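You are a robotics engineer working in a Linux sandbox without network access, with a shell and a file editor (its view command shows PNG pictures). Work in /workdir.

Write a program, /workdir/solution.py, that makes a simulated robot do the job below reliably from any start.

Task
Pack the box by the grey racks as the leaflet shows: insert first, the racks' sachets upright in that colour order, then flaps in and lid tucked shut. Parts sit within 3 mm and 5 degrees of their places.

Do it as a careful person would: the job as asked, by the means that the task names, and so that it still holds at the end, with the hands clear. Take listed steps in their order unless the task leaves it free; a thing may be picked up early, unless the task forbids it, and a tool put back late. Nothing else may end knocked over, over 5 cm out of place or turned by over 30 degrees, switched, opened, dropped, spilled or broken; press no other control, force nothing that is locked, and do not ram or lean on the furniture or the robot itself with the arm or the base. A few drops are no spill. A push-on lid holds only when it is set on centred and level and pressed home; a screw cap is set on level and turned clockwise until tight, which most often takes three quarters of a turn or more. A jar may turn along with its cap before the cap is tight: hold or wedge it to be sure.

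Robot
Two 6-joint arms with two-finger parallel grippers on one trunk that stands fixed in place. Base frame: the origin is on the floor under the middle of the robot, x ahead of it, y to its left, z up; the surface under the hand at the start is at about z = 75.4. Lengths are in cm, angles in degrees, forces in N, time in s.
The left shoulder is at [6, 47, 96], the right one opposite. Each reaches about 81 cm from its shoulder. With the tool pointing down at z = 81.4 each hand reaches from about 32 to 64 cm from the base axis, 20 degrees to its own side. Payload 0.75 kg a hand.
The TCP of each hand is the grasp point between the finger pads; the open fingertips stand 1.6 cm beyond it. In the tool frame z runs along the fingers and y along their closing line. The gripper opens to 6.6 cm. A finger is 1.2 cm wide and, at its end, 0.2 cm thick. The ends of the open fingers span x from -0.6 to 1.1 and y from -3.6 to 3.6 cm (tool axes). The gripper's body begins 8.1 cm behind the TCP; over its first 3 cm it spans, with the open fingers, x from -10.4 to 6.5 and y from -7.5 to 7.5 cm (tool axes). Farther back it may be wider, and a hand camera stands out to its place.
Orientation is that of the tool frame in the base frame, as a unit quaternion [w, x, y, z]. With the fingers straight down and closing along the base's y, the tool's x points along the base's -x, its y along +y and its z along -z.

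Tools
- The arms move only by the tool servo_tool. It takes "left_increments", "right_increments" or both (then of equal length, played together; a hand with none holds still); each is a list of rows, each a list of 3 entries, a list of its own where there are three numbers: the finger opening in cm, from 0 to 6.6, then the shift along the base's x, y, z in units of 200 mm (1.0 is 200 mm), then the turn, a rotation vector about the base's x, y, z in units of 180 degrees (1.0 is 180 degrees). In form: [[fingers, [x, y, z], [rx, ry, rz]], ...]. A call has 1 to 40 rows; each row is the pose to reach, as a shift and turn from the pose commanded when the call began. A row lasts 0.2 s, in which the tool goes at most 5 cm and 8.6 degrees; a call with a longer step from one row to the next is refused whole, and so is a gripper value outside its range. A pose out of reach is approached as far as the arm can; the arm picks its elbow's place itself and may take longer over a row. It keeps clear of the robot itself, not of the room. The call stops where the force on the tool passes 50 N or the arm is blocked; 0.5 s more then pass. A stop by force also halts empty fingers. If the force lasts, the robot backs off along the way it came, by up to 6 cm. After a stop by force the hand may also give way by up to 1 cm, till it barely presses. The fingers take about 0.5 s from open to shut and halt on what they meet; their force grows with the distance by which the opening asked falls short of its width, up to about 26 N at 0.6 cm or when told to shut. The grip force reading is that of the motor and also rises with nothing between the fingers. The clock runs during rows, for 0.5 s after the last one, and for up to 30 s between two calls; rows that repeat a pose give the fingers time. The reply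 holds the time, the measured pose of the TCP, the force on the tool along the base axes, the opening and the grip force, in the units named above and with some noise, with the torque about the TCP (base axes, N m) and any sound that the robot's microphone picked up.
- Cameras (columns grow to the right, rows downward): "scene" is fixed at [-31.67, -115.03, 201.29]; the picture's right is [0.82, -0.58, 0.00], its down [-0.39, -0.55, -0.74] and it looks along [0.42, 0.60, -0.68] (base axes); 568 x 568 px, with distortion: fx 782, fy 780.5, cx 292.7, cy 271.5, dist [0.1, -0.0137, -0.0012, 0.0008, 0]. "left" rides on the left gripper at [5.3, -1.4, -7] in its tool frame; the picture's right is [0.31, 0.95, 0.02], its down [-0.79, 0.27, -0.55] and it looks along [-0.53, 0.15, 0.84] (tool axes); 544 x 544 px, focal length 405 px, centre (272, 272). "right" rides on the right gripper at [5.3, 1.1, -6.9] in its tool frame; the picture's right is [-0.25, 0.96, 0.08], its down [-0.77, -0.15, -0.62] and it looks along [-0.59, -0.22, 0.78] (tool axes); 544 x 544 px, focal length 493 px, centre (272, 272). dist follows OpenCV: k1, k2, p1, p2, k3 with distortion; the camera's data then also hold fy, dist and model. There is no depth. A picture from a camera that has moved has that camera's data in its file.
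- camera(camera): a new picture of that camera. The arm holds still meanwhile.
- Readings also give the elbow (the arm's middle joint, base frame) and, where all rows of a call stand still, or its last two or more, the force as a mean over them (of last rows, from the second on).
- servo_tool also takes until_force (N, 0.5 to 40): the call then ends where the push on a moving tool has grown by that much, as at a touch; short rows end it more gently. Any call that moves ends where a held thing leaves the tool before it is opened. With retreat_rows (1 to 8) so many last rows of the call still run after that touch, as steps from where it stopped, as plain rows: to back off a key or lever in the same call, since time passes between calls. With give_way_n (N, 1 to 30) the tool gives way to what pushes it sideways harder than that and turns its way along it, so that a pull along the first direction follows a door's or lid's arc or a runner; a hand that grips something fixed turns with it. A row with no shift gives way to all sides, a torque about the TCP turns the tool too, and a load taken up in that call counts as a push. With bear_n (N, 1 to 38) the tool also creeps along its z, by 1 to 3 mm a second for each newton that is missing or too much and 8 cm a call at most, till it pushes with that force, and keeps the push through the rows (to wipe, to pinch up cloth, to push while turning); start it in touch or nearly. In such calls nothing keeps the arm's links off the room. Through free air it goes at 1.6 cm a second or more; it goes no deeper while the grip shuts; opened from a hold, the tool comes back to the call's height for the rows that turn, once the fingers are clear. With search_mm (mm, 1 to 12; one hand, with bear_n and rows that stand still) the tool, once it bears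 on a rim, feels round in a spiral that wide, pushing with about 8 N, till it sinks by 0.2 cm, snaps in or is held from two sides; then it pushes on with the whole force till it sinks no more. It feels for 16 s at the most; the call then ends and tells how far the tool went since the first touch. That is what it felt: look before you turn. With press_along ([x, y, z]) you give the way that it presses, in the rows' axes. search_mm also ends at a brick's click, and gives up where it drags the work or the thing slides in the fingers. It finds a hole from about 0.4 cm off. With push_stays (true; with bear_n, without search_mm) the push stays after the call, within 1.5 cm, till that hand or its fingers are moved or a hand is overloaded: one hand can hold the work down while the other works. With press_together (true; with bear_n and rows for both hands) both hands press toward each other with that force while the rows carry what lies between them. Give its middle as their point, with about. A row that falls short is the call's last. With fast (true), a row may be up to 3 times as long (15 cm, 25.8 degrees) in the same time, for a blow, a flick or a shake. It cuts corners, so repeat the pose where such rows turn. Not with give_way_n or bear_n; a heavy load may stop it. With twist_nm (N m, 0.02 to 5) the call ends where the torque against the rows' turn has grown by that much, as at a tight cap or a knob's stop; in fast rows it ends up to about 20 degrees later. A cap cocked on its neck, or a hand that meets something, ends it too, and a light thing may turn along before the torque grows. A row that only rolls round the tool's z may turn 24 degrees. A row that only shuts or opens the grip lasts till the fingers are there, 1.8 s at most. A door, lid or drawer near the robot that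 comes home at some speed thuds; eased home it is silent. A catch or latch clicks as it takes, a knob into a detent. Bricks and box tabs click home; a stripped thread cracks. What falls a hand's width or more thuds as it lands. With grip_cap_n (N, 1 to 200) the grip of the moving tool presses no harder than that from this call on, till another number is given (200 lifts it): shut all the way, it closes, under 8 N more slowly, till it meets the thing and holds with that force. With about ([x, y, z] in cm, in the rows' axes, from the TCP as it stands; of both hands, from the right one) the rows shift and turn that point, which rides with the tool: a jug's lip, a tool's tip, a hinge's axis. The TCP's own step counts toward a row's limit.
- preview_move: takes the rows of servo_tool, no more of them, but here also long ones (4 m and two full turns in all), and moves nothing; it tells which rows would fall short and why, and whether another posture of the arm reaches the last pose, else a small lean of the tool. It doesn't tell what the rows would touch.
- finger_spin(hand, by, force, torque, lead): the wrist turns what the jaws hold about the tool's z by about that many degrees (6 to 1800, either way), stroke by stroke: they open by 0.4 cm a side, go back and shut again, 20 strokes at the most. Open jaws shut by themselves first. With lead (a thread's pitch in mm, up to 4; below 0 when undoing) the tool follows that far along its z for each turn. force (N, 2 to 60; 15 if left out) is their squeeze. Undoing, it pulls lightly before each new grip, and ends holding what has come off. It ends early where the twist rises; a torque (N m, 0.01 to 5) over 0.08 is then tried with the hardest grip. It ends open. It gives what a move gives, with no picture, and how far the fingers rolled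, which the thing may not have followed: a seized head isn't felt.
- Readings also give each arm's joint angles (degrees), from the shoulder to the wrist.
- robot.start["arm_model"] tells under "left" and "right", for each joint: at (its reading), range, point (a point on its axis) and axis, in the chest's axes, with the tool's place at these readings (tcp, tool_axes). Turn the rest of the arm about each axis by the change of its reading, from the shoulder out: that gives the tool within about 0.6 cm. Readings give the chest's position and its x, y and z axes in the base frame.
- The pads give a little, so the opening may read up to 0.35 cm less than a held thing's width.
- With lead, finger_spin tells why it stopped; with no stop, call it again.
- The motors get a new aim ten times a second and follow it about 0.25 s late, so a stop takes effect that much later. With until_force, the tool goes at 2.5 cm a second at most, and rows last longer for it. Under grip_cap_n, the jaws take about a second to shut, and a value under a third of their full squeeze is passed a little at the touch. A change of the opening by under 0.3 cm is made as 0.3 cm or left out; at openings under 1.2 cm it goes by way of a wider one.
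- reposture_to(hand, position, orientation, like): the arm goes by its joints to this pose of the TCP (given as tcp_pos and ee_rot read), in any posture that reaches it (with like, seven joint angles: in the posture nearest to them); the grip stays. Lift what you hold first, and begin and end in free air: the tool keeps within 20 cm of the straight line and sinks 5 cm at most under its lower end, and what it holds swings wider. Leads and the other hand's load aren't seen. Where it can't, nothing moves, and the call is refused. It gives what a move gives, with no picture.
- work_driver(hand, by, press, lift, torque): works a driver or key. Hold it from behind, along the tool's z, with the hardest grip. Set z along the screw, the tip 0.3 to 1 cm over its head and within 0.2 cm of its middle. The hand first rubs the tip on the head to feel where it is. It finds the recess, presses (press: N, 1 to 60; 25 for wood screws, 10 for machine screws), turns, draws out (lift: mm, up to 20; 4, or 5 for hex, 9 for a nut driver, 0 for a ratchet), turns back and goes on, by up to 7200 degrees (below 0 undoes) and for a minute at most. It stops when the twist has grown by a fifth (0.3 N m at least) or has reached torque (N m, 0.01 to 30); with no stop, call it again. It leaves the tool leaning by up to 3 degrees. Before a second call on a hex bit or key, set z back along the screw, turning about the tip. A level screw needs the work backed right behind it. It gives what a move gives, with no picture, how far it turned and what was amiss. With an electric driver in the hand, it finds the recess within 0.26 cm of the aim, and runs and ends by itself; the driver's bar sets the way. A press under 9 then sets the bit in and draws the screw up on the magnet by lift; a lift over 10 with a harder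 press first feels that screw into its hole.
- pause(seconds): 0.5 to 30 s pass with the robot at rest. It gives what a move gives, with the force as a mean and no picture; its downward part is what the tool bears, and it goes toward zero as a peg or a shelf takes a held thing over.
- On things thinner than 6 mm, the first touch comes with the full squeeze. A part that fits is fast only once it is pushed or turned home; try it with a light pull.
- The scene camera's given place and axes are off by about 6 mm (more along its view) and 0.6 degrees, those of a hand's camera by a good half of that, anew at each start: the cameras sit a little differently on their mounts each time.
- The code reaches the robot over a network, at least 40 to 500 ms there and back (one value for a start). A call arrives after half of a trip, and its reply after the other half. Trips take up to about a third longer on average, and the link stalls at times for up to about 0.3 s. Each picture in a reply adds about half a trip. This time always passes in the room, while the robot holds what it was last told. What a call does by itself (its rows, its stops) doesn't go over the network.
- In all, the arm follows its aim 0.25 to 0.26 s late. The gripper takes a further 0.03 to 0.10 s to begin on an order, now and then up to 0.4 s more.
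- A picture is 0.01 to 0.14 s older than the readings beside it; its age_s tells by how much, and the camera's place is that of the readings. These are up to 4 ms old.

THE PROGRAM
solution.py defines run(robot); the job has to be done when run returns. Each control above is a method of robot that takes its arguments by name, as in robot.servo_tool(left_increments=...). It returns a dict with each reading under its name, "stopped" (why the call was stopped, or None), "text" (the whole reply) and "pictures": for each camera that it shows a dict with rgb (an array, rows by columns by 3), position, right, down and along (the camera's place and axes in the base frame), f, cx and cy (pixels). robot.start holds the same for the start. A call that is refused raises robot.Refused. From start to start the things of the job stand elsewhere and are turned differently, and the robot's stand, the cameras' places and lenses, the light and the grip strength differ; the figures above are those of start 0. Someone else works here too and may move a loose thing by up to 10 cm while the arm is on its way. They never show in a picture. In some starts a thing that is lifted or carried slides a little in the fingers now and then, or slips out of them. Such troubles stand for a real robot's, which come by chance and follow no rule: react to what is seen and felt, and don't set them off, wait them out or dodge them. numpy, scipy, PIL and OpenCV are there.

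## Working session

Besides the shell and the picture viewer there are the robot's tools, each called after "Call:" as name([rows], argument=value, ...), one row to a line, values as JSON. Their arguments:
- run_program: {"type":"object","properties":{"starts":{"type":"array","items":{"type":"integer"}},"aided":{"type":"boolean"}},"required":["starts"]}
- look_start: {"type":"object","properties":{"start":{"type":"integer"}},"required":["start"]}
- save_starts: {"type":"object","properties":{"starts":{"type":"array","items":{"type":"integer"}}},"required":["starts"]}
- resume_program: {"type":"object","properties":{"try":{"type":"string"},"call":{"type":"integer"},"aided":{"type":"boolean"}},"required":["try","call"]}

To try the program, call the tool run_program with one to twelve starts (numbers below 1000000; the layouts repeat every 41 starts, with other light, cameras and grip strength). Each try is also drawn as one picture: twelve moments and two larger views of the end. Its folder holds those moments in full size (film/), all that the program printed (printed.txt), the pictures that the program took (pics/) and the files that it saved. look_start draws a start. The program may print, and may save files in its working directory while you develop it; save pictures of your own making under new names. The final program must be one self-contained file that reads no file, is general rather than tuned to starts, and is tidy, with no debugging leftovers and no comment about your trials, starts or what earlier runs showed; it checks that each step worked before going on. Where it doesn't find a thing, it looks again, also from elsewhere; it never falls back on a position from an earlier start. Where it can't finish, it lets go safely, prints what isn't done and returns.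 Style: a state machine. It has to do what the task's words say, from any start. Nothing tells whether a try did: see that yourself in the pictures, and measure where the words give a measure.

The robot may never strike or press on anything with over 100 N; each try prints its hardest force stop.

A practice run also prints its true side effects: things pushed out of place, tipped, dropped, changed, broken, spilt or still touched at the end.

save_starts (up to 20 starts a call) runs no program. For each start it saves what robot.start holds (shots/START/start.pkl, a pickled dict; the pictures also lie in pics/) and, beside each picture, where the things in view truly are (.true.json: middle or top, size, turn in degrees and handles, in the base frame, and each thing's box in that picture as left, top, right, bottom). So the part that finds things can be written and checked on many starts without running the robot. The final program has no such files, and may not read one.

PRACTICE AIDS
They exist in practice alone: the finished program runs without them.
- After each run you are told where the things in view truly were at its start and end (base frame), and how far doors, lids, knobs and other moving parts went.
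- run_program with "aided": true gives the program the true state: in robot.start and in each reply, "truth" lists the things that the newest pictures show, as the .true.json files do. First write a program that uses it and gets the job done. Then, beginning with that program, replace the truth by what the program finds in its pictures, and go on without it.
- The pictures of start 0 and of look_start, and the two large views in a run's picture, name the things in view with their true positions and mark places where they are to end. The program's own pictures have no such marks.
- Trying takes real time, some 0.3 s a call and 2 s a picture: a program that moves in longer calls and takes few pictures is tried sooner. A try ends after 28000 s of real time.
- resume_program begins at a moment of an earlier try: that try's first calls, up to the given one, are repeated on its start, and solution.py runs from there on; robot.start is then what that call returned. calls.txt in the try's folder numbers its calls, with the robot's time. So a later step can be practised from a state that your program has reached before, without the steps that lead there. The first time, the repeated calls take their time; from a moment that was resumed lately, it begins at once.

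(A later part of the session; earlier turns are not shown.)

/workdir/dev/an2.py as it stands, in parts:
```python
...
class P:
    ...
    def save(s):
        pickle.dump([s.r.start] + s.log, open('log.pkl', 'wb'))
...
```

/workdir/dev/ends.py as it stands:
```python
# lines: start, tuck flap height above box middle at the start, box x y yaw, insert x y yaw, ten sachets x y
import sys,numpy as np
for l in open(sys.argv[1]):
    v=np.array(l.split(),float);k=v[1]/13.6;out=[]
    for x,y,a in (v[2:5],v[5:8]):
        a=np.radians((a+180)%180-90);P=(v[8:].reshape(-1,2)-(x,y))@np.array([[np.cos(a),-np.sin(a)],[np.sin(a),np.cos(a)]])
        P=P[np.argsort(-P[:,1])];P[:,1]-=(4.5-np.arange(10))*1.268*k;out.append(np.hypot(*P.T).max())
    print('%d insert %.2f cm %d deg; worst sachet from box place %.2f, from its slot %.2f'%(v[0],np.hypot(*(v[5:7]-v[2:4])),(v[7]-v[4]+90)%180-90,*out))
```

Call:
run_program(starts=[334,336,338,339,340,342,344,345,346,347,349,350])

```text
start 334: the program ran to its end; ended at 909 s after 515 calls; force stops 0; side effects: none; picture: runs/074_start334/film.png
truly, at the start (base frame, cm): variety box middle [49.4, 2.1, 79.4], turned -77.0 degrees; slotted insert middle [54.5, 27.9, 77.4], turned -79.0 degrees; orange sachet middle [45.2, -13.6, 79.9]; orange sachet middle [45.0, -20.0, 79.9]; lemon sachet middle [40.3, 30.3, 79.9]; lemon sachet middle [42.8, -22.8, 79.9]; apple sachet middle [38.2, 17.7, 79.9]; apple sachet middle [39.4, 20.8, 79.9]; berry sachet middle [42.0, -25.9, 79.9]; berry sachet middle [44.4, -16.6, 79.9]; grape sachet middle [38.5, 24.1, 79.9]; grape sachet middle [39.1, 27.5, 79.9]; sachet rack middle [43.1, -19.6, 77.5], turned -105.0 degrees; variety box right dust flap middle [51.4,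 -5.3, 83.9], turned to 118.0 degrees (shut 0.0, open 150.0); variety box left dust flap middle [47.8, 9.7, 83.9], turned to 118.0 degrees (shut 0.0, open 150.0); sachet rack middle [39.3, 24.0, 77.5], turned -100.0 degrees
truly, at the end (base frame, cm): variety box middle [40.6, 1.9, 79.4], turned -85.0 degrees; slotted insert middle [40.8, 1.8, 77.6], turned -85.0 degrees; orange sachet middle [40.1, 7.8, 79.4]; orange sachet middle [40.2, 6.3, 79.4]; lemon sachet middle [40.5, 5.1, 79.4]; lemon sachet middle [40.6, 3.9, 79.4]; apple sachet middle [40.8, 1.1, 79.4]; apple sachet middle [40.8, 2.4, 79.4]; berry sachet middle [41.0, -1.3, 79.4]; berry sachet middle [40.9, -0.1, 79.4]; grape sachet middle [41.3, -3.9, 79.4]; grape sachet middle [41.2, -2.6, 79.4]; sachet rack middle [39.3, 24.0, 77.5], turned -100.0 degrees; sachet rack middle [43.1, -19.6, 77.5], turned -105.0 degrees; variety box left dust flap middle [40.4, 7.8, 82.8], turned to 0.9 degrees (shut 0.0, open 150.0); variety box right dust flap middle [41.4, -4.0, 82.8], turned to 0.9 degrees (shut 0.0, open 150.0)
truly, parts that move: variety box right dust flap turns from 0 (shut) to 150 (open) degrees: 118 at the start, -0 to 134.8 on the way, 0.9 at the end; variety box left dust flap turns from 0 (shut) to 150 (open) degrees: 118 at the start, -0 to 131.8 on the way, 0.9 at the end; variety box tuck flap turns from 10 (shut) to 80 (open) degrees: 62 at the start, -0.6 to 78.8 on the way, 9.9 at the end; variety box lid turns from 0 (shut) to 115 (open) degrees: 115 at the start, -0 to 115.7 on the way, -0 at the end
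take_insert: the left hand was stopped: stopped in row 6 (left hand): the held thing left the tool; the commanded pose is now the measured one
The box is packed and shut.

start 336: the program ran to its end; ended at 777 s after 474 calls; force stops 0; side effects: none; picture: runs/074_start336/film.png
truly, at the start (base frame, cm): variety box middle [43.2, -3.2, 78.6], turned -101.0 degrees; slotted insert middle [49.3, 19.0, 76.6], turned -92.0 degrees; orange sachet middle [37.4, 15.5, 79.1]; orange sachet middle [36.3, 18.7, 79.1]; lemon sachet middle [34.5, -18.6, 79.1]; lemon sachet middle [36.6, 12.5, 79.1]; apple sachet middle [37.9, 24.9, 79.1]; apple sachet middle [34.7, -24.8, 79.1]; berry sachet middle [36.0, 22.0, 79.1]; berry sachet middle [34.6, -21.7, 79.1]; grape sachet middle [34.8, -27.9, 79.1]; grape sachet middle [34.9, -31.1, 79.1]; variety box right dust flap middle [42.0, -10.8, 83.0], turned to 118.0 degrees (shut 0.0, open 150.0); variety box tuck flap middle [52.4, -5.0, 92.3], turned to 62.0 degrees (shut 10.0, open 80.0); variety box lid middle [50.5, -4.6, 86.8], turned to 115.0 degrees (shut 0.0, open 115.0); variety box left dust flap middle [44.8, 4.2, 83.0], turned to 118.0 degrees (shut 0.0, open 150.0)
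truly, at the end (base frame, cm): variety box middle [38.1, -0.4, 78.6], turned -88.0 degrees; slotted insert middle [38.2, -0.4, 76.8], turned -89.0 degrees; orange sachet middle [38.0, 4.0, 78.6]; orange sachet middle [38.1, 5.3, 78.6]; lemon sachet middle [38.1, 1.6, 78.6]; lemon sachet middle [38.1, 2.7, 78.6]; apple sachet middle [38.1, 0.1, 78.6]; apple sachet middle [38.2, -1.1, 78.6]; berry sachet middle [38.2, -2.4, 78.6]; berry sachet middle [38.3, -3.7, 78.6]; grape sachet middle [38.3, -4.8, 78.6]; grape sachet middle [38.2, -6.2, 78.6]; sachet rack middle [34.7, -24.8, 76.7], turned -88.0 degrees; leaflet middle [51.6, -34.9, 90.6], turned -92.0 degrees; sachet rack middle [36.7, 18.7, 76.7], turned -97.0 degrees; variety box left dust flap middle [38.3, 5.4, 81.9], turned to 0.9 degrees (shut 0.0, open 150.0)
truly, parts that move: variety box right dust flap turns from 0 (shut) to 150 (open) degrees: 118 at the start, -0 to 118 on the way, 0.9 at the end; variety box tuck flap turns from 10 (shut) to 80 (open) degrees: 62 at the start, -1.6 to 80 on the way, 9.9 at the end; variety box lid turns from 0 (shut) to 115 (open) degrees: 115 at the start, -0 to 115.7 on the way, -0 at the end; variety box left dust flap turns from 0 (shut) to 150 (open) degrees: 118 at the start, -0 to 124.1 on the way, 0.9 at the end
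The box is packed and shut.

start 338: the program ran to its end; ended at 1150 s after 609 calls; force stops 0; side effects: none; picture: runs/074_start338/film.png
truly, at the start (base frame, cm): variety box middle [46.9, -1.5, 78.2], turned -104.0 degrees; slotted insert middle [54.4, 17.9, 76.2], turned -97.0 degrees; orange sachet middle [38.3, -30.9, 78.7]; orange sachet middle [37.5, 11.6, 78.7]; lemon sachet middle [38.4, 20.9, 78.7]; lemon sachet middle [37.3, -21.6, 78.7]; apple sachet middle [37.2, 8.5, 78.7]; apple sachet middle [37.3, -18.5, 78.7]; berry sachet middle [38.1, 17.8, 78.7]; berry sachet middle [37.4, -24.7, 78.7]; grape sachet middle [37.8, 14.7, 78.7]; grape sachet middle [37.5, -27.8, 78.7]; variety box right dust flap middle [45.3, -9.0, 82.6], turned to 118.0 degrees (shut 0.0, open 150.0); variety box tuck flap middle [56.0, -3.8, 91.9], turned to 62.0 degrees (shut 10.0, open 80.0); variety box left dust flap middle [49.0, 5.8, 82.6], turned to 118.0 degrees (shut 0.0, open 150.0); variety box lid middle [54.1, -3.3, 86.4], turned to 115.0 degrees (shut 0.0, open 115.0)
truly, at the end (base frame, cm): variety box middle [39.7, -3.7, 78.2], turned -88.0 degrees; slotted insert middle [39.7, -3.7, 76.4], turned -89.0 degrees; orange sachet middle [39.5, 0.8, 78.2]; orange sachet middle [39.7, 2.1, 78.2]; lemon sachet middle [39.7, -0.5, 78.2]; lemon sachet middle [39.7, -1.9, 78.2]; apple sachet middle [39.7, -3.2, 78.2]; apple sachet middle [39.7, -4.3, 78.2]; berry sachet middle [39.7, -5.6, 78.2]; berry sachet middle [39.9, -6.7, 78.2]; grape sachet middle [39.9, -8.2, 78.2]; grape sachet middle [39.8, -9.4, 78.2]; sachet rack middle [37.4, -24.7, 76.3], turned -88.0 degrees; sachet rack middle [37.8, 14.7, 76.3], turned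 -96.0 degrees; leaflet middle [53.0, -36.1, 90.5], turned -91.0 degrees; variety box left dust flap middle [39.8, 2.1, 81.5], turned to 0.9 degrees (shut 0.0, open 150.0)
truly, parts that move: variety box right dust flap turns from 0 (shut) to 150 (open) degrees: 118 at the start, -0 to 122.6 on the way, 0.9 at the end; variety box tuck flap turns from 10 (shut) to 80 (open) degrees: 62 at the start, -5.6 to 74 on the way, 9.9 at the end; variety box left dust flap turns from 0 (shut) to 150 (open) degrees: 118 at the start, -0 to 118 on the way, 0.9 at the end; variety box lid turns from 0 (shut) to 115 (open) degrees: 115 at the start, -0 to 115.4 on the way, 0 at the end
The box is packed and shut.

start 339: the program ran to its end; ended at 959 s after 509 calls; force stops 0; side effects: none; picture: runs/074_start339/film.png
truly, at the start (base frame, cm): variety box middle [43.8, 4.4, 78.0], turned -65.0 degrees; slotted insert middle [52.5, 25.7, 76.1], turned -68.0 degrees; orange sachet middle [40.0, 20.3, 78.5]; orange sachet middle [41.6, -16.0, 78.5]; lemon sachet middle [35.8, 28.5, 78.5]; lemon sachet middle [43.1, -25.1, 78.5]; apple sachet middle [38.6, 23.0, 78.5]; apple sachet middle [43.6, -28.1, 78.5]; berry sachet middle [37.2, 25.8, 78.5]; berry sachet middle [42.9, -18.8, 78.5]; grape sachet middle [41.4, 17.6, 78.5]; grape sachet middle [42.6, -22.0, 78.5]; variety box left dust flap middle [40.9, 11.3, 82.4], turned to 118.0 degrees (shut 0.0, open 150.0); variety box tuck flap middle [52.2, 8.3, 91.6], turned to 62.0 degrees (shut 10.0, open 80.0); variety box lid middle [50.5, 7.5, 86.1], turned to 115.0 degrees (shut 0.0, open 115.0); sachet rack middle [38.6, 23.0, 76.2], turned -63.0 degrees
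truly, at the end (base frame, cm): variety box middle [40.6, 0.2, 78.0], turned -89.0 degrees; slotted insert middle [40.5, 0.1, 76.3], turned -89.0 degrees; orange sachet middle [40.6, 5.7, 78.1]; orange sachet middle [40.4, 4.4, 78.0]; lemon sachet middle [40.5, 3.1, 78.0]; lemon sachet middle [40.6, 1.8, 78.0]; apple sachet middle [40.5, 0.6, 78.1]; apple sachet middle [40.5, -0.7, 78.1]; berry sachet middle [40.7, -1.8, 78.1]; berry sachet middle [40.5, -3.0, 78.0]; grape sachet middle [40.7, -4.3, 78.1]; grape sachet middle [40.6, -5.5, 78.1]; sachet rack middle [38.6, 23.0, 76.2], turned -63.0 degrees; sachet rack middle [42.6, -22.0, 76.2], turned -80.0 degrees; variety box left dust flap middle [40.7, 5.9, 81.3], turned to 0.9 degrees (shut 0.0, open 150.0); variety box right dust flap middle [40.9, -5.5, 81.3], turned to 0.9 degrees (shut 0.0, open 150.0)
truly, parts that move: variety box left dust flap turns from 0 (shut) to 150 (open) degrees: 118 at the start, -0 to 118 on the way, 0.9 at the end; variety box tuck flap turns from 10 (shut) to 80 (open) degrees: 62 at the start, -1.1 to 80 on the way, 10 at the end; variety box lid turns from 0 (shut) to 115 (open) degrees: 115 at the start, -0 to 115.4 on the way, -0 at the end; variety box right dust flap turns from 0 (shut) to 150 (open) degrees: 118 at the start, -0 to 118 on the way, 0.9 at the end
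take_sachet: the left hand was stopped: stopped in row 3 (left hand): the held thing left the tool; the commanded pose is now the measured one
The box is packed and shut.

start 340: the program ran to its end; ended at 839 s after 495 calls; force stops 0; side effects: none; picture: runs/074_start340/film.png
truly, at the start (base frame, cm): variety box middle [50.3, 9.6, 78.5], turned -97.0 degrees; slotted insert middle [55.7, 30.1, 76.6], turned -70.0 degrees; orange sachet middle [40.4, 30.7, 78.9]; orange sachet middle [44.3, -12.6, 78.9]; lemon sachet middle [43.6, -3.3, 78.9]; lemon sachet middle [39.9, 27.7, 78.9]; apple sachet middle [41.6, 36.5, 78.9]; apple sachet middle [45.8, -0.7, 78.9]; berry sachet middle [45.2, -6.6, 78.9]; berry sachet middle [44.4, -9.6, 78.9]; grape sachet middle [42.2, 39.4, 78.9]; grape sachet middle [41.0, 33.6, 78.9]; variety box left dust flap middle [51.4, 16.8, 82.7], turned to 118.0 degrees (shut 0.0, open 150.0); variety box tuck flap middle [59.2, 8.6, 91.6], turned to 62.0 degrees (shut 10.0, open 80.0); variety box right dust flap middle [49.7, 2.4, 82.7], turned to 118.0 degrees (shut 0.0, open 150.0); sachet rack middle [45.2, -6.6, 76.7], turned -99.0 degrees
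truly, at the end (base frame, cm): variety box middle [42.7, 9.9, 78.4], turned -77.0 degrees; slotted insert middle [42.8, 9.9, 76.8], turned -77.0 degrees; orange sachet middle [41.6, 15.5, 78.5]; orange sachet middle [41.8, 14.2, 78.5]; lemon sachet middle [42.3, 11.7, 78.5]; lemon sachet middle [42.1, 13.1, 78.5]; apple sachet middle [42.6, 10.7, 78.5]; apple sachet middle [43.1, 9.2, 78.5]; berry sachet middle [43.1, 8.3, 78.5]; berry sachet middle [43.6, 7.0, 78.5]; grape sachet middle [43.9, 5.9, 78.5]; grape sachet middle [44.0, 4.6, 78.5]; sachet rack middle [41.0, 33.6, 76.7], turned -101.0 degrees; sachet rack middle [45.2, -6.6, 76.7], turned -99.0 degrees; variety box right dust flap middle [44.3, 4.6, 81.6], turned to 0.9 degrees (shut 0.0, open 150.0); variety box tuck flap middle [38.1, 8.9, 80.8], turned to 10.0 degrees (shut 10.0, open 80.0)
truly, parts that move: variety box left dust flap turns from 0 (shut) to 150 (open) degrees: 118 at the start, -0 to 119.1 on the way, 0.9 at the end; variety box tuck flap turns from 10 (shut) to 80 (open) degrees: 62 at the start, 2.1 to 75.5 on the way, 10 at the end; variety box right dust flap turns from 0 (shut) to 150 (open) degrees: 118 at the start, -0 to 119.4 on the way, 0.9 at the end; variety box lid turns from 0 (shut) to 115 (open) degrees: 115 at the start, -0 to 115.8 on the way, -0 at the end
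The box is packed and shut.

start 342: the program ran to its end; ended at 923 s after 499 calls; force stops 0; side effects: none; picture: runs/074_start342/film.png
truly, at the start (base frame, cm): variety box middle [38.1, -1.4, 78.5], turned 5.0 degrees; slotted insert middle [48.4, 14.6, 76.6], turned -86.0 degrees; orange sachet middle [31.9, -28.1, 79.0]; orange sachet middle [31.9, 12.5, 79.0]; lemon sachet middle [31.8, -22.1, 79.0]; lemon sachet middle [34.2, 18.1, 79.0]; apple sachet middle [31.7, -19.0, 79.0]; apple sachet middle [31.9, -25.1, 79.0]; berry sachet middle [36.7, 23.7, 79.0]; berry sachet middle [31.6, -16.0, 79.0]; grape sachet middle [33.7, 15.0, 79.0]; grape sachet middle [35.5, 20.9, 79.0]; variety box tuck flap middle [37.4, 7.7, 91.9], turned to 62.0 degrees (shut 10.0, open 80.0); variety box lid middle [37.6, 5.8, 86.5], turned to 115.0 degrees (shut 0.0, open 115.0); variety box left dust flap middle [30.7, -1.7, 82.9], turned to 118.0 degrees (shut 0.0, open 150.0); leaflet middle [48.8, -33.1, 89.1], turned -88.0 degrees
truly, at the end (base frame, cm): variety box middle [35.2, -1.6, 78.5], turned -96.0 degrees; slotted insert middle [35.1, -1.6, 76.8], turned -96.0 degrees; orange sachet middle [35.6, 2.6, 78.5]; orange sachet middle [35.5, 3.8, 78.5]; lemon sachet middle [35.2, 0.1, 78.5]; lemon sachet middle [35.4, 1.5, 78.6]; apple sachet middle [35.1, -1.1, 78.5]; apple sachet middle [35.0, -2.4, 78.5]; berry sachet middle [34.9, -3.6, 78.5]; berry sachet middle [34.9, -4.8, 78.6]; grape sachet middle [34.4, -7.1, 78.5]; grape sachet middle [34.7, -6.1, 78.6]; leaflet middle [48.8, -33.1, 89.1], turned -88.0 degrees; sachet rack middle [31.8, -22.1, 76.7], turned -88.0 degrees; sachet rack middle [34.3, 18.1, 76.7],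 turned -113.0 degrees; variety box left dust flap middle [36.1, 4.0, 81.8], turned to 0.9 degrees (shut 0.0, open 150.0)
truly, parts that move: variety box tuck flap turns from 10 (shut) to 80 (open) degrees: 62 at the start, -12 to 80 on the way, 10 at the end; variety box lid turns from 0 (shut) to 115 (open) degrees: 115 at the start, -0 to 115.3 on the way, -0 at the end; variety box left dust flap turns from 0 (shut) to 150 (open) degrees: 118 at the start, -0 to 118 on the way, 0.9 at the end; variety box right dust flap turns from 0 (shut) to 150 (open) degrees: 118 at the start, -0 to 118 on the way, 0.9 at the end
The box is packed and shut.

start 344: the program ran to its end; ended at 1003 s after 489 calls; force stops 0; side effects: none; picture: runs/074_start344/film.png
truly, at the start (base frame, cm): variety box middle [53.7, 8.0, 77.7], turned -97.0 degrees; slotted insert middle [55.1, 23.5, 75.8], turned -106.0 degrees; orange sachet middle [41.2, 33.1, 78.1]; orange sachet middle [42.4, -9.4, 78.1]; lemon sachet middle [40.7, 30.2, 78.1]; lemon sachet middle [44.3, -18.1, 78.1]; apple sachet middle [40.9, 24.2, 78.1]; apple sachet middle [43.7, -15.2, 78.1]; berry sachet middle [41.4, 21.2, 78.1]; berry sachet middle [41.8, -6.5, 78.1]; grape sachet middle [41.3, 27.2, 78.1]; grape sachet middle [43.1, -12.3, 78.1]; sachet rack middle [43.1, -12.3, 75.9], turned -78.0 degrees; sachet rack middle [41.3, 27.2, 75.9], turned -97.0 degrees; variety box left dust flap middle [54.8, 15.2, 81.9], turned to 118.0 degrees (shut 0.0, open 150.0); variety box right dust flap middle [53.1, 0.8, 81.9], turned to 118.0 degrees (shut 0.0, open 150.0)
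truly, at the end (base frame, cm): variety box middle [42.5, 4.6, 77.7], turned -76.0 degrees; slotted insert middle [42.4, 4.7, 76.0], turned -76.0 degrees; orange sachet middle [41.2, 10.2, 77.7]; orange sachet middle [41.4, 8.9, 77.7]; lemon sachet middle [41.6, 7.6, 77.7]; lemon sachet middle [42.0, 6.5, 77.7]; apple sachet middle [42.3, 5.1, 77.7]; apple sachet middle [42.6, 4.1, 77.7]; berry sachet middle [43.1, 2.9, 77.7]; berry sachet middle [43.4, 1.8, 77.7]; grape sachet middle [43.5, 0.7, 77.7]; grape sachet middle [44.0, -0.5, 77.7]; sachet rack middle [41.3, 27.2, 75.9], turned -97.0 degrees; sachet rack middle [43.1, -12.3, 75.9], turned -78.0 degrees; variety box right dust flap middle [44.2, -0.7, 80.9], turned to 0.9 degrees (shut 0.0, open 150.0); variety box tuck flap middle [37.9, 3.4, 80.1], turned to 10.0 degrees (shut 10.0, open 80.0)
truly, parts that move: variety box left dust flap turns from 0 (shut) to 150 (open) degrees: 118 at the start, -0 to 118 on the way, 0.9 at the end; variety box right dust flap turns from 0 (shut) to 150 (open) degrees: 118 at the start, -0 to 118 on the way, 0.9 at the end; variety box tuck flap turns from 10 (shut) to 80 (open) degrees: 62 at the start, -1.5 to 75.3 on the way, 10 at the end; variety box lid turns from 0 (shut) to 115 (open) degrees: 115 at the start, -0 to 115.9 on the way, -0 at the end
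The box is packed and shut.

start 345: the program ran to its end; ended at 898 s after 501 calls; force stops 0; side effects: none; picture: runs/074_start345/film.png
truly, at the start (base frame, cm): variety box middle [47.1, 10.6, 78.2], turned -74.0 degrees; slotted insert middle [48.4, 28.9, 76.2], turned 116.0 degrees; orange sachet middle [33.9, 22.8, 78.7]; orange sachet middle [33.7, 25.9, 78.7]; lemon sachet middle [33.5, 32.1, 78.7]; lemon sachet middle [39.5, -7.0, 78.7]; apple sachet middle [33.3, 35.2, 78.7]; apple sachet middle [39.1, -3.7, 78.7]; berry sachet middle [39.8, -13.3, 78.7]; berry sachet middle [38.3, -16.2, 78.7]; grape sachet middle [33.6, 29.0, 78.7]; grape sachet middle [39.1, -10.0, 78.7]; variety box right dust flap middle [49.4, 3.3, 82.6], turned to 118.0 degrees (shut 0.0, open 150.0); sachet rack middle [39.1, -10.0, 76.3], turned -98.0 degrees; variety box tuck flap middle [56.1, 13.1, 91.9], turned to 62.0 degrees (shut 10.0, open 80.0); variety box lid middle [54.3, 12.6, 86.4], turned to 115.0 degrees (shut 0.0, open 115.0)
truly, at the end (base frame, cm): variety box middle [36.2, 7.5, 78.2], turned -77.0 degrees; slotted insert middle [36.2, 7.4, 76.4], turned 103.0 degrees; orange sachet middle [35.2, 11.7, 78.2]; orange sachet middle [35.0, 13.1, 78.2]; lemon sachet middle [35.5, 10.5, 78.2]; lemon sachet middle [35.9, 9.4, 78.2]; apple sachet middle [36.1, 8.0, 78.2]; apple sachet middle [36.4, 6.6, 78.1]; berry sachet middle [36.8, 5.5, 78.2]; berry sachet middle [37.0, 4.3, 78.2]; grape sachet middle [37.3, 3.2, 78.2]; grape sachet middle [37.5, 1.9, 78.2]; sachet rack middle [33.6, 29.0, 76.3], turned -88.0 degrees; sachet rack middle [39.1, -10.0, 76.3], turned -98.0 degrees; variety box right dust flap middle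 [37.7, 1.9, 81.5], turned to 0.9 degrees (shut 0.0, open 150.0); variety box left dust flap middle [35.1, 13.2, 81.5], turned to 0.9 degrees (shut 0.0, open 150.0)
truly, parts that move: variety box right dust flap turns from 0 (shut) to 150 (open) degrees: 118 at the start, -0 to 138.4 on the way, 0.9 at the end; variety box tuck flap turns from 10 (shut) to 80 (open) degrees: 62 at the start, -3.7 to 66.7 on the way, 10.1 at the end; variety box lid turns from 0 (shut) to 115 (open) degrees: 115 at the start, -0 to 115.3 on the way, -0 at the end; variety box left dust flap turns from 0 (shut) to 150 (open) degrees: 118 at the start, -0 to 118 on the way, 0.9 at the end
The box is packed and shut.

start 346: the program ran to its end; ended at 858 s after 490 calls; force stops 0; side effects: none; picture: runs/074_start346/film.png
truly, at the start (base frame, cm): variety box middle [47.3, 1.1, 78.3], turned -16.0 degrees; slotted insert middle [55.1, 23.2, 76.5], turned -90.0 degrees; orange sachet middle [42.6, 16.8, 78.8]; orange sachet middle [43.3, -15.9, 78.8]; lemon sachet middle [43.7, 25.6, 78.8]; lemon sachet middle [43.4, 13.8, 78.8]; apple sachet middle [43.1, -21.8, 78.8]; apple sachet middle [43.0, -24.8, 78.8]; berry sachet middle [43.6, 22.7, 78.8]; berry sachet middle [43.2, -18.8, 78.8]; grape sachet middle [43.6, 19.7, 78.8]; grape sachet middle [43.4, -12.9, 78.8]; variety box tuck flap middle [49.7, 9.7, 91.4], turned to 62.0 degrees (shut 10.0, open 80.0); variety box left dust flap middle [40.4, 3.3, 82.6], turned to 118.0 degrees (shut 0.0, open 150.0); variety box lid middle [49.2, 7.9, 86.1], turned to 115.0 degrees (shut 0.0, open 115.0); sachet rack middle [43.2, -18.8, 76.6], turned -92.0 degrees
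truly, at the end (base frame, cm): variety box middle [46.3, 2.0, 78.3], turned -72.0 degrees; slotted insert middle [46.4, 2.0, 76.7], turned -72.0 degrees; orange sachet middle [44.5, 7.3, 78.4]; orange sachet middle [44.9, 5.8, 78.3]; lemon sachet middle [45.6, 4.8, 78.4]; lemon sachet middle [45.8, 3.6, 78.4]; apple sachet middle [46.1, 2.5, 78.4]; apple sachet middle [46.5, 1.5, 78.4]; berry sachet middle [46.9, 0.1, 78.4]; berry sachet middle [47.4, -0.8, 78.4]; grape sachet middle [47.6, -1.9, 78.3]; grape sachet middle [48.1, -3.2, 78.4]; sachet rack middle [43.6, 19.7, 76.6], turned -92.0 degrees; sachet rack middle [43.2, -18.8, 76.6], turned -92.0 degrees; variety box left dust flap middle [44.8, 7.3, 81.5], turned to 0.9 degrees (shut 0.0, open 150.0); variety box tuck flap middle [41.8, 0.6, 80.7], turned to 10.1 degrees (shut 10.0, open 80.0)
truly, parts that move: variety box tuck flap turns from 10 (shut) to 80 (open) degrees: 62 at the start, -0.5 to 79.2 on the way, 10.1 at the end; variety box left dust flap turns from 0 (shut) to 150 (open) degrees: 118 at the start, -0 to 118 on the way, 0.9 at the end; variety box lid turns from 0 (shut) to 115 (open) degrees: 115 at the start, -0 to 115.3 on the way, 0 at the end; variety box right dust flap turns from 0 (shut) to 150 (open) degrees: 118 at the start, -0 to 118 on the way, 0.9 at the end
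check_lid: the box has moved
The box is packed and shut.

start 347: the program ran to its end; ended at 904 s after 476 calls; force stops 0; side effects: none; picture: runs/074_start347/film.png
truly, at the start (base frame, cm): variety box middle [43.2, 2.1, 77.5], turned -126.0 degrees; slotted insert middle [56.1, 22.2, 75.5], turned -98.0 degrees; orange sachet middle [44.1, 22.1, 78.0]; orange sachet middle [40.9, -10.2, 78.0]; lemon sachet middle [44.0, 28.4, 78.0]; lemon sachet middle [40.5, -19.7, 78.0]; apple sachet middle [44.2, 19.0, 78.0]; apple sachet middle [41.8, -22.8, 78.0]; berry sachet middle [44.6, 31.7, 78.0]; berry sachet middle [41.0, -16.5, 78.0]; grape sachet middle [44.1, 25.3, 78.0]; grape sachet middle [40.2, -13.4, 78.0]; variety box left dust flap middle [47.9, 8.1, 82.0], turned to 118.0 degrees (shut 0.0, open 150.0); variety box right dust flap middle [38.9, -4.3, 82.0], turned to 118.0 degrees (shut 0.0, open 150.0); variety box tuck flap middle [50.9, -3.5, 91.4], turned to 62.0 degrees (shut 10.0, open 80.0); variety box lid middle [49.3, -2.3, 85.8], turned to 115.0 degrees (shut 0.0, open 115.0)
truly, at the end (base frame, cm): variety box middle [42.7, 1.8, 77.5], turned -82.0 degrees; slotted insert middle [42.7, 1.7, 75.7], turned -83.0 degrees; orange sachet middle [42.0, 7.4, 77.5]; orange sachet middle [42.2, 6.1, 77.5]; lemon sachet middle [42.5, 4.8, 77.5]; lemon sachet middle [42.5, 3.5, 77.5]; apple sachet middle [42.7, 2.2, 77.5]; apple sachet middle [42.9, 1.0, 77.5]; berry sachet middle [43.0, -0.3, 77.5]; berry sachet middle [43.2, -1.6, 77.5]; grape sachet middle [43.4, -2.6, 77.5]; grape sachet middle [43.5, -4.0, 77.5]; sachet rack middle [40.4, -16.5, 75.6], turned -88.0 degrees; leaflet middle [54.6, -30.5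, 89.6], turned -91.0 degrees; sachet rack middle [44.1, 25.3, 75.6], turned -88.0 degrees; variety box right dust flap middle [43.8, -3.9, 80.9], turned to 0.9 degrees (shut 0.0, open 150.0)
truly, parts that move: variety box left dust flap turns from 0 (shut) to 150 (open) degrees: 118 at the start, -0 to 118 on the way, 0.9 at the end; variety box right dust flap turns from 0 (shut) to 150 (open) degrees: 118 at the start, -0 to 118 on the way, 0.9 at the end; variety box tuck flap turns from 10 (shut) to 80 (open) degrees: 62 at the start, -1.5 to 80 on the way, 10 at the end; variety box lid turns from 0 (shut) to 115 (open) degrees: 115 at the start, -0 to 116 on the way, -0 at the end
The box is packed and shut.

start 349: the program ran to its end; ended at 803 s after 493 calls; force stops 0; side effects: none; picture: runs/074_start349/film.png
truly, at the start (base frame, cm): variety box middle [53.5, -5.0, 77.6], turned -85.0 degrees; slotted insert middle [56.9, 15.6, 75.7], turned -88.0 degrees; orange sachet middle [37.4, -31.0, 78.1]; orange sachet middle [39.6, -18.9, 78.1]; lemon sachet middle [40.8, -22.2, 78.1]; lemon sachet middle [45.2, 22.7, 78.1]; apple sachet middle [39.2, -28.2, 78.1]; apple sachet middle [43.3, 16.8, 78.1]; berry sachet middle [43.6, 13.6, 78.0]; berry sachet middle [41.4, 11.0, 78.1]; grape sachet middle [44.3, 19.7, 78.1]; grape sachet middle [39.8, -25.2, 78.1]; leaflet middle [53.4, -36.8, 90.1], turned -96.0 degrees; variety box left dust flap middle [53.1, 2.5, 82.0], turned to 118.0 degrees (shut 0.0, open 150.0); sachet rack middle [39.8, -25.2, 75.7], turned -100.0 degrees; sachet rack middle [43.3, 16.8, 75.7], turned -108.0 degrees
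truly, at the end (base frame, cm): variety box middle [41.4, -1.1, 77.6], turned -86.0 degrees; slotted insert middle [41.5, -1.0, 75.8], turned -86.0 degrees; orange sachet middle [41.3, 3.5, 77.6]; orange sachet middle [41.0, 4.9, 77.6]; lemon sachet middle [41.5, 1.1, 77.6]; lemon sachet middle [41.2, 2.2, 77.6]; apple sachet middle [41.4, -1.5, 77.6]; apple sachet middle [41.5, -0.5, 77.6]; berry sachet middle [41.5, -2.8, 77.6]; berry sachet middle [41.5, -4.0, 77.6]; grape sachet middle [41.8, -5.3, 77.6]; grape sachet middle [41.8, -6.5, 77.6]; leaflet middle [53.4, -36.8, 90.1], turned -96.0 degrees; sachet rack middle [39.8, -25.2, 75.7], turned -100.0 degrees; sachet rack middle [43.3, 16.8, 75.7], turned -108.0 degrees; variety box left dust flap middle [41.3, 4.6, 80.9], turned to 0.9 degrees (shut 0.0, open 150.0)
truly, parts that move: variety box left dust flap turns from 0 (shut) to 150 (open) degrees: 118 at the start, -0 to 118 on the way, 0.9 at the end; variety box right dust flap turns from 0 (shut) to 150 (open) degrees: 118 at the start, -0 to 118 on the way, 0.9 at the end; variety box tuck flap turns from 10 (shut) to 80 (open) degrees: 62 at the start, 0.7 to 66.5 on the way, 10 at the end; variety box lid turns from 0 (shut) to 115 (open) degrees: 115 at the start, -0 to 115.5 on the way, -0 at the end
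The box is packed and shut.

start 350: the program ran to its end; ended at 899 s after 514 calls; force stops 0; side effects: none; picture: runs/074_start350/film.png
truly, at the start (base frame, cm): variety box middle [46.4, 5.0, 78.6], turned -103.0 degrees; slotted insert middle [50.7, 22.1, 76.5], turned -98.0 degrees; orange sachet middle [38.5, -17.7, 79.0]; orange sachet middle [36.7, 17.1, 79.0]; lemon sachet middle [38.2, 23.4, 79.0]; lemon sachet middle [39.2, 29.8, 79.0]; apple sachet middle [36.9, 27.1, 79.0]; apple sachet middle [37.0, -14.7, 79.0]; berry sachet middle [37.9, -20.9, 79.0]; berry sachet middle [36.5, 20.6, 79.0]; grape sachet middle [38.8, -24.0, 79.0]; grape sachet middle [37.2, -11.4, 79.0]; sachet rack middle [37.4, 23.6, 76.6], turned -107.0 degrees; variety box right dust flap middle [44.9, -2.7, 83.1], turned to 118.0 degrees (shut 0.0, open 150.0); variety box left dust flap middle [48.4, 12.5, 83.1], turned to 118.0 degrees (shut 0.0, open 150.0); variety box tuck flap middle [55.7, 2.8, 92.6], turned to 62.0 degrees (shut 10.0, open 80.0)
truly, at the end (base frame, cm): variety box middle [38.8, 0.2, 78.6], turned -81.0 degrees; slotted insert middle [38.8, 0.2, 76.7], turned -81.0 degrees; orange sachet middle [38.1, 4.7, 78.6]; orange sachet middle [37.8, 6.2, 78.6]; lemon sachet middle [38.5, 2.3, 78.6]; lemon sachet middle [38.3, 3.6, 78.6]; apple sachet middle [38.6, 1.0, 78.6]; apple sachet middle [38.9, -0.5, 78.6]; berry sachet middle [39.3, -3.1, 78.6]; berry sachet middle [39.1, -1.8, 78.6]; grape sachet middle [39.5, -5.6, 78.6]; grape sachet middle [39.5, -4.2, 78.6]; sachet rack middle [37.4, 23.6, 76.6], turned -107.0 degrees; sachet rack middle [38.0, -17.7, 76.6], turned -83.0 degrees; leaflet middle [53.7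, -29.8, 91.0], turned -90.0 degrees; variety box right dust flap middle [39.9, -5.6, 82.0], turned to 0.9 degrees (shut 0.0, open 150.0)
truly, parts that move: variety box right dust flap turns from 0 (shut) to 150 (open) degrees: 118 at the start, -0 to 118 on the way, 0.9 at the end; variety box left dust flap turns from 0 (shut) to 150 (open) degrees: 118 at the start, -0 to 124.1 on the way, 0.9 at the end; variety box tuck flap turns from 10 (shut) to 80 (open) degrees: 62 at the start, -12 to 80 on the way, 10 at the end; variety box lid turns from 0 (shut) to 115 (open) degrees: 115 at the start, -0 to 115.9 on the way, -0 at the end
The box is packed and shut.
```

```bash
cd /workdir && cat > out/ends074.txt <<'EOF'
334 14.0 40.6 1.9 -85 40.8 1.8 -85 40.1 7.8 40.2 6.3 40.5 5.1 40.6 3.9 40.8 1.1 40.8 2.4 41.0 -1.3 40.9 -0.1 41.3 -3.9 41.2 -2.6
336 13.7 38.1 -0.4 -88 38.2 -0.4 -89 38.0 4.0 38.1 5.3 38.1 1.6 38.1 2.7 38.1 0.1 38.2 -1.1 38.2 -2.4 38.3 -3.7 38.3 -4.8 38.2 -6.2
338 13.7 39.7 -3.7 -88 39.7 -3.7 -89 39.5 0.8 39.7 2.1 39.7 -0.5 39.7 -1.9 39.7 -3.2 39.7 -4.3 39.7 -5.6 39.9 -6.7 39.9 -8.2 39.8 -9.4
339 13.6 40.6 0.2 -89 40.5 0.1 -89 40.6 5.7 40.4 4.4 40.5 3.1 40.6 1.8 40.5 0.6 40.5 -0.7 40.7 -1.8 40.5 -3.0 40.7 -4.3 40.6 -5.5
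340 13.1 42.7 9.9 -77 42.8 9.9 -77 41.6 15.5 41.8 14.2 42.3 11.7 42.1 13.1 42.6 10.7 43.1 9.2 43.1 8.3 43.6 7.0 43.9 5.9 44.0 4.6
342 13.4 35.2 -1.6 -96 35.1 -1.6 -96 35.6 2.6 35.5 3.8 35.2 0.1 35.4 1.5 35.1 -1.1 35.0 -2.4 34.9 -3.6 34.9 -4.8 34.4 -7.1 34.7 -6.1
344 13.1 42.5 4.6 -76 42.4 4.7 -76 41.2 10.2 41.4 8.9 41.6 7.6 42.0 6.5 42.3 5.1 42.6 4.1 43.1 2.9 43.4 1.8 43.5 0.7 44.0 -0.5
345 13.7 36.2 7.5 -77 36.2 7.4 103 35.2 11.7 35.0 13.1 35.5 10.5 35.9 9.4 36.1 8.0 36.4 6.6 36.8 5.5 37.0 4.3 37.3 3.2 37.5 1.9
346 13.1 46.3 2.0 -72 46.4 2.0 -72 44.5 7.3 44.9 5.8 45.6 4.8 45.8 3.6 46.1 2.5 46.5 1.5 46.9 0.1 47.4 -0.8 47.6 -1.9 48.1 -3.2
347 13.9 42.7 1.8 -82 42.7 1.7 -83 42.0 7.4 42.2 6.1 42.5 4.8 42.5 3.5 42.7 2.2 42.9 1.0 43.0 -0.3 43.2 -1.6 43.4 -2.6 43.5 -4.0
349 13.7 41.4 -1.1 -86 41.5 -1.0 -86 41.3 3.5 41.0 4.9 41.5 1.1 41.2 2.2 41.4 -1.5 41.5 -0.5 41.5 -2.8 41.5 -4.0 41.8 -5.3 41.8 -6.5
350 14.0 38.8 0.2 -81 38.8 0.2 -81 38.1 4.7 37.8 6.2 38.5 2.3 38.3 3.6 38.6 1.0 38.9 -0.5 39.3 -3.1 39.1 -1.8 39.5 -5.6 39.5 -4.2
EOF
python3 dev/ends.py out/ends074.txt; cmp solution.py out/final_073.py && cmp solution.py runs/074_start350/solution.py && echo "solution.py is the tested file"; grep -h -v "packed and shut" runs/07[34]*/printed.txt | cut -c1-60 | sort | uniq -c; python3 -c "
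from PIL import Image
Image.open('runs/074_start350/film.png').crop((0,400,1280,1000)).resize((960,450)).save('out/m.png')"
```

```text
334 insert 0.22 cm 0 deg; worst sachet from box place 0.30, from its slot 0.24
336 insert 0.10 cm -1 deg; worst sachet from box place 0.21, from its slot 0.16
338 insert 0.00 cm -1 deg; worst sachet from box place 0.21, from its slot 0.24
339 insert 0.14 cm 0 deg; worst sachet from box place 0.30, from its slot 0.24
340 insert 0.10 cm 0 deg; worst sachet from box place 0.29, from its slot 0.25
342 insert 0.10 cm 0 deg; worst sachet from box place 0.35, from its slot 0.27
344 insert 0.14 cm 0 deg; worst sachet from box place 0.29, from its slot 0.30
345 insert 0.10 cm 0 deg; worst sachet from box place 0.28, from its slot 0.19
346 insert 0.10 cm 0 deg; worst sachet from box place 0.28, from its slot 0.32
347 insert 0.10 cm -1 deg; worst sachet from box place 0.33, from its slot 0.25
349 insert 0.14 cm 0 deg; worst sachet from box place 0.37, from its slot 0.29
350 insert 0.00 cm 0 deg; worst sachet from box place 0.22, from its slot 0.22
solution.py is the tested file
      1 Not done: 4 of 10 sachets aren't packed; the lid isn't tucke
      1 aim_sachet: the left hand was stopped: stopped in row 11 (le
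      2 check_lid: the box has moved
      1 check_sachet: the left hand has no room for a view
      1 take_insert: the left hand was stopped: stopped in row 6 (le
      1 take_sachet: the left hand was stopped: stopped in row 3 (le
      1 take_sachet: the right hand was stopped: stopped in row 4 (r
```

View /workdir/out/m.png

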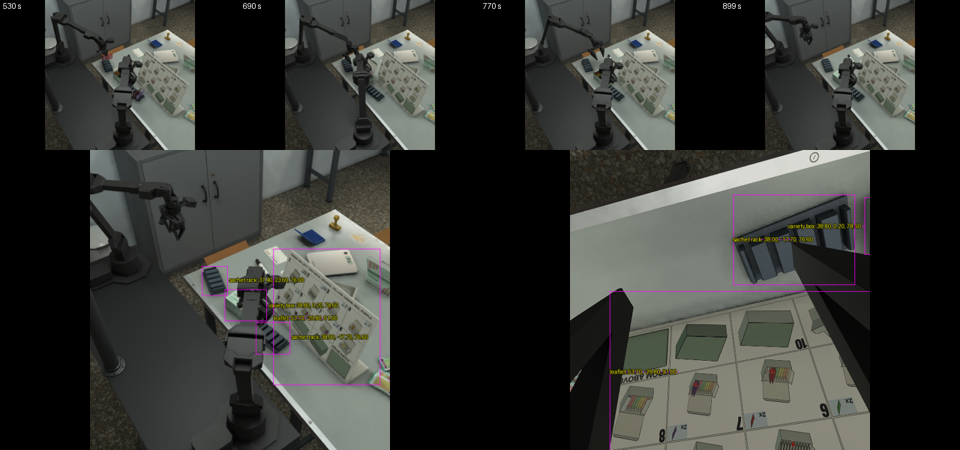

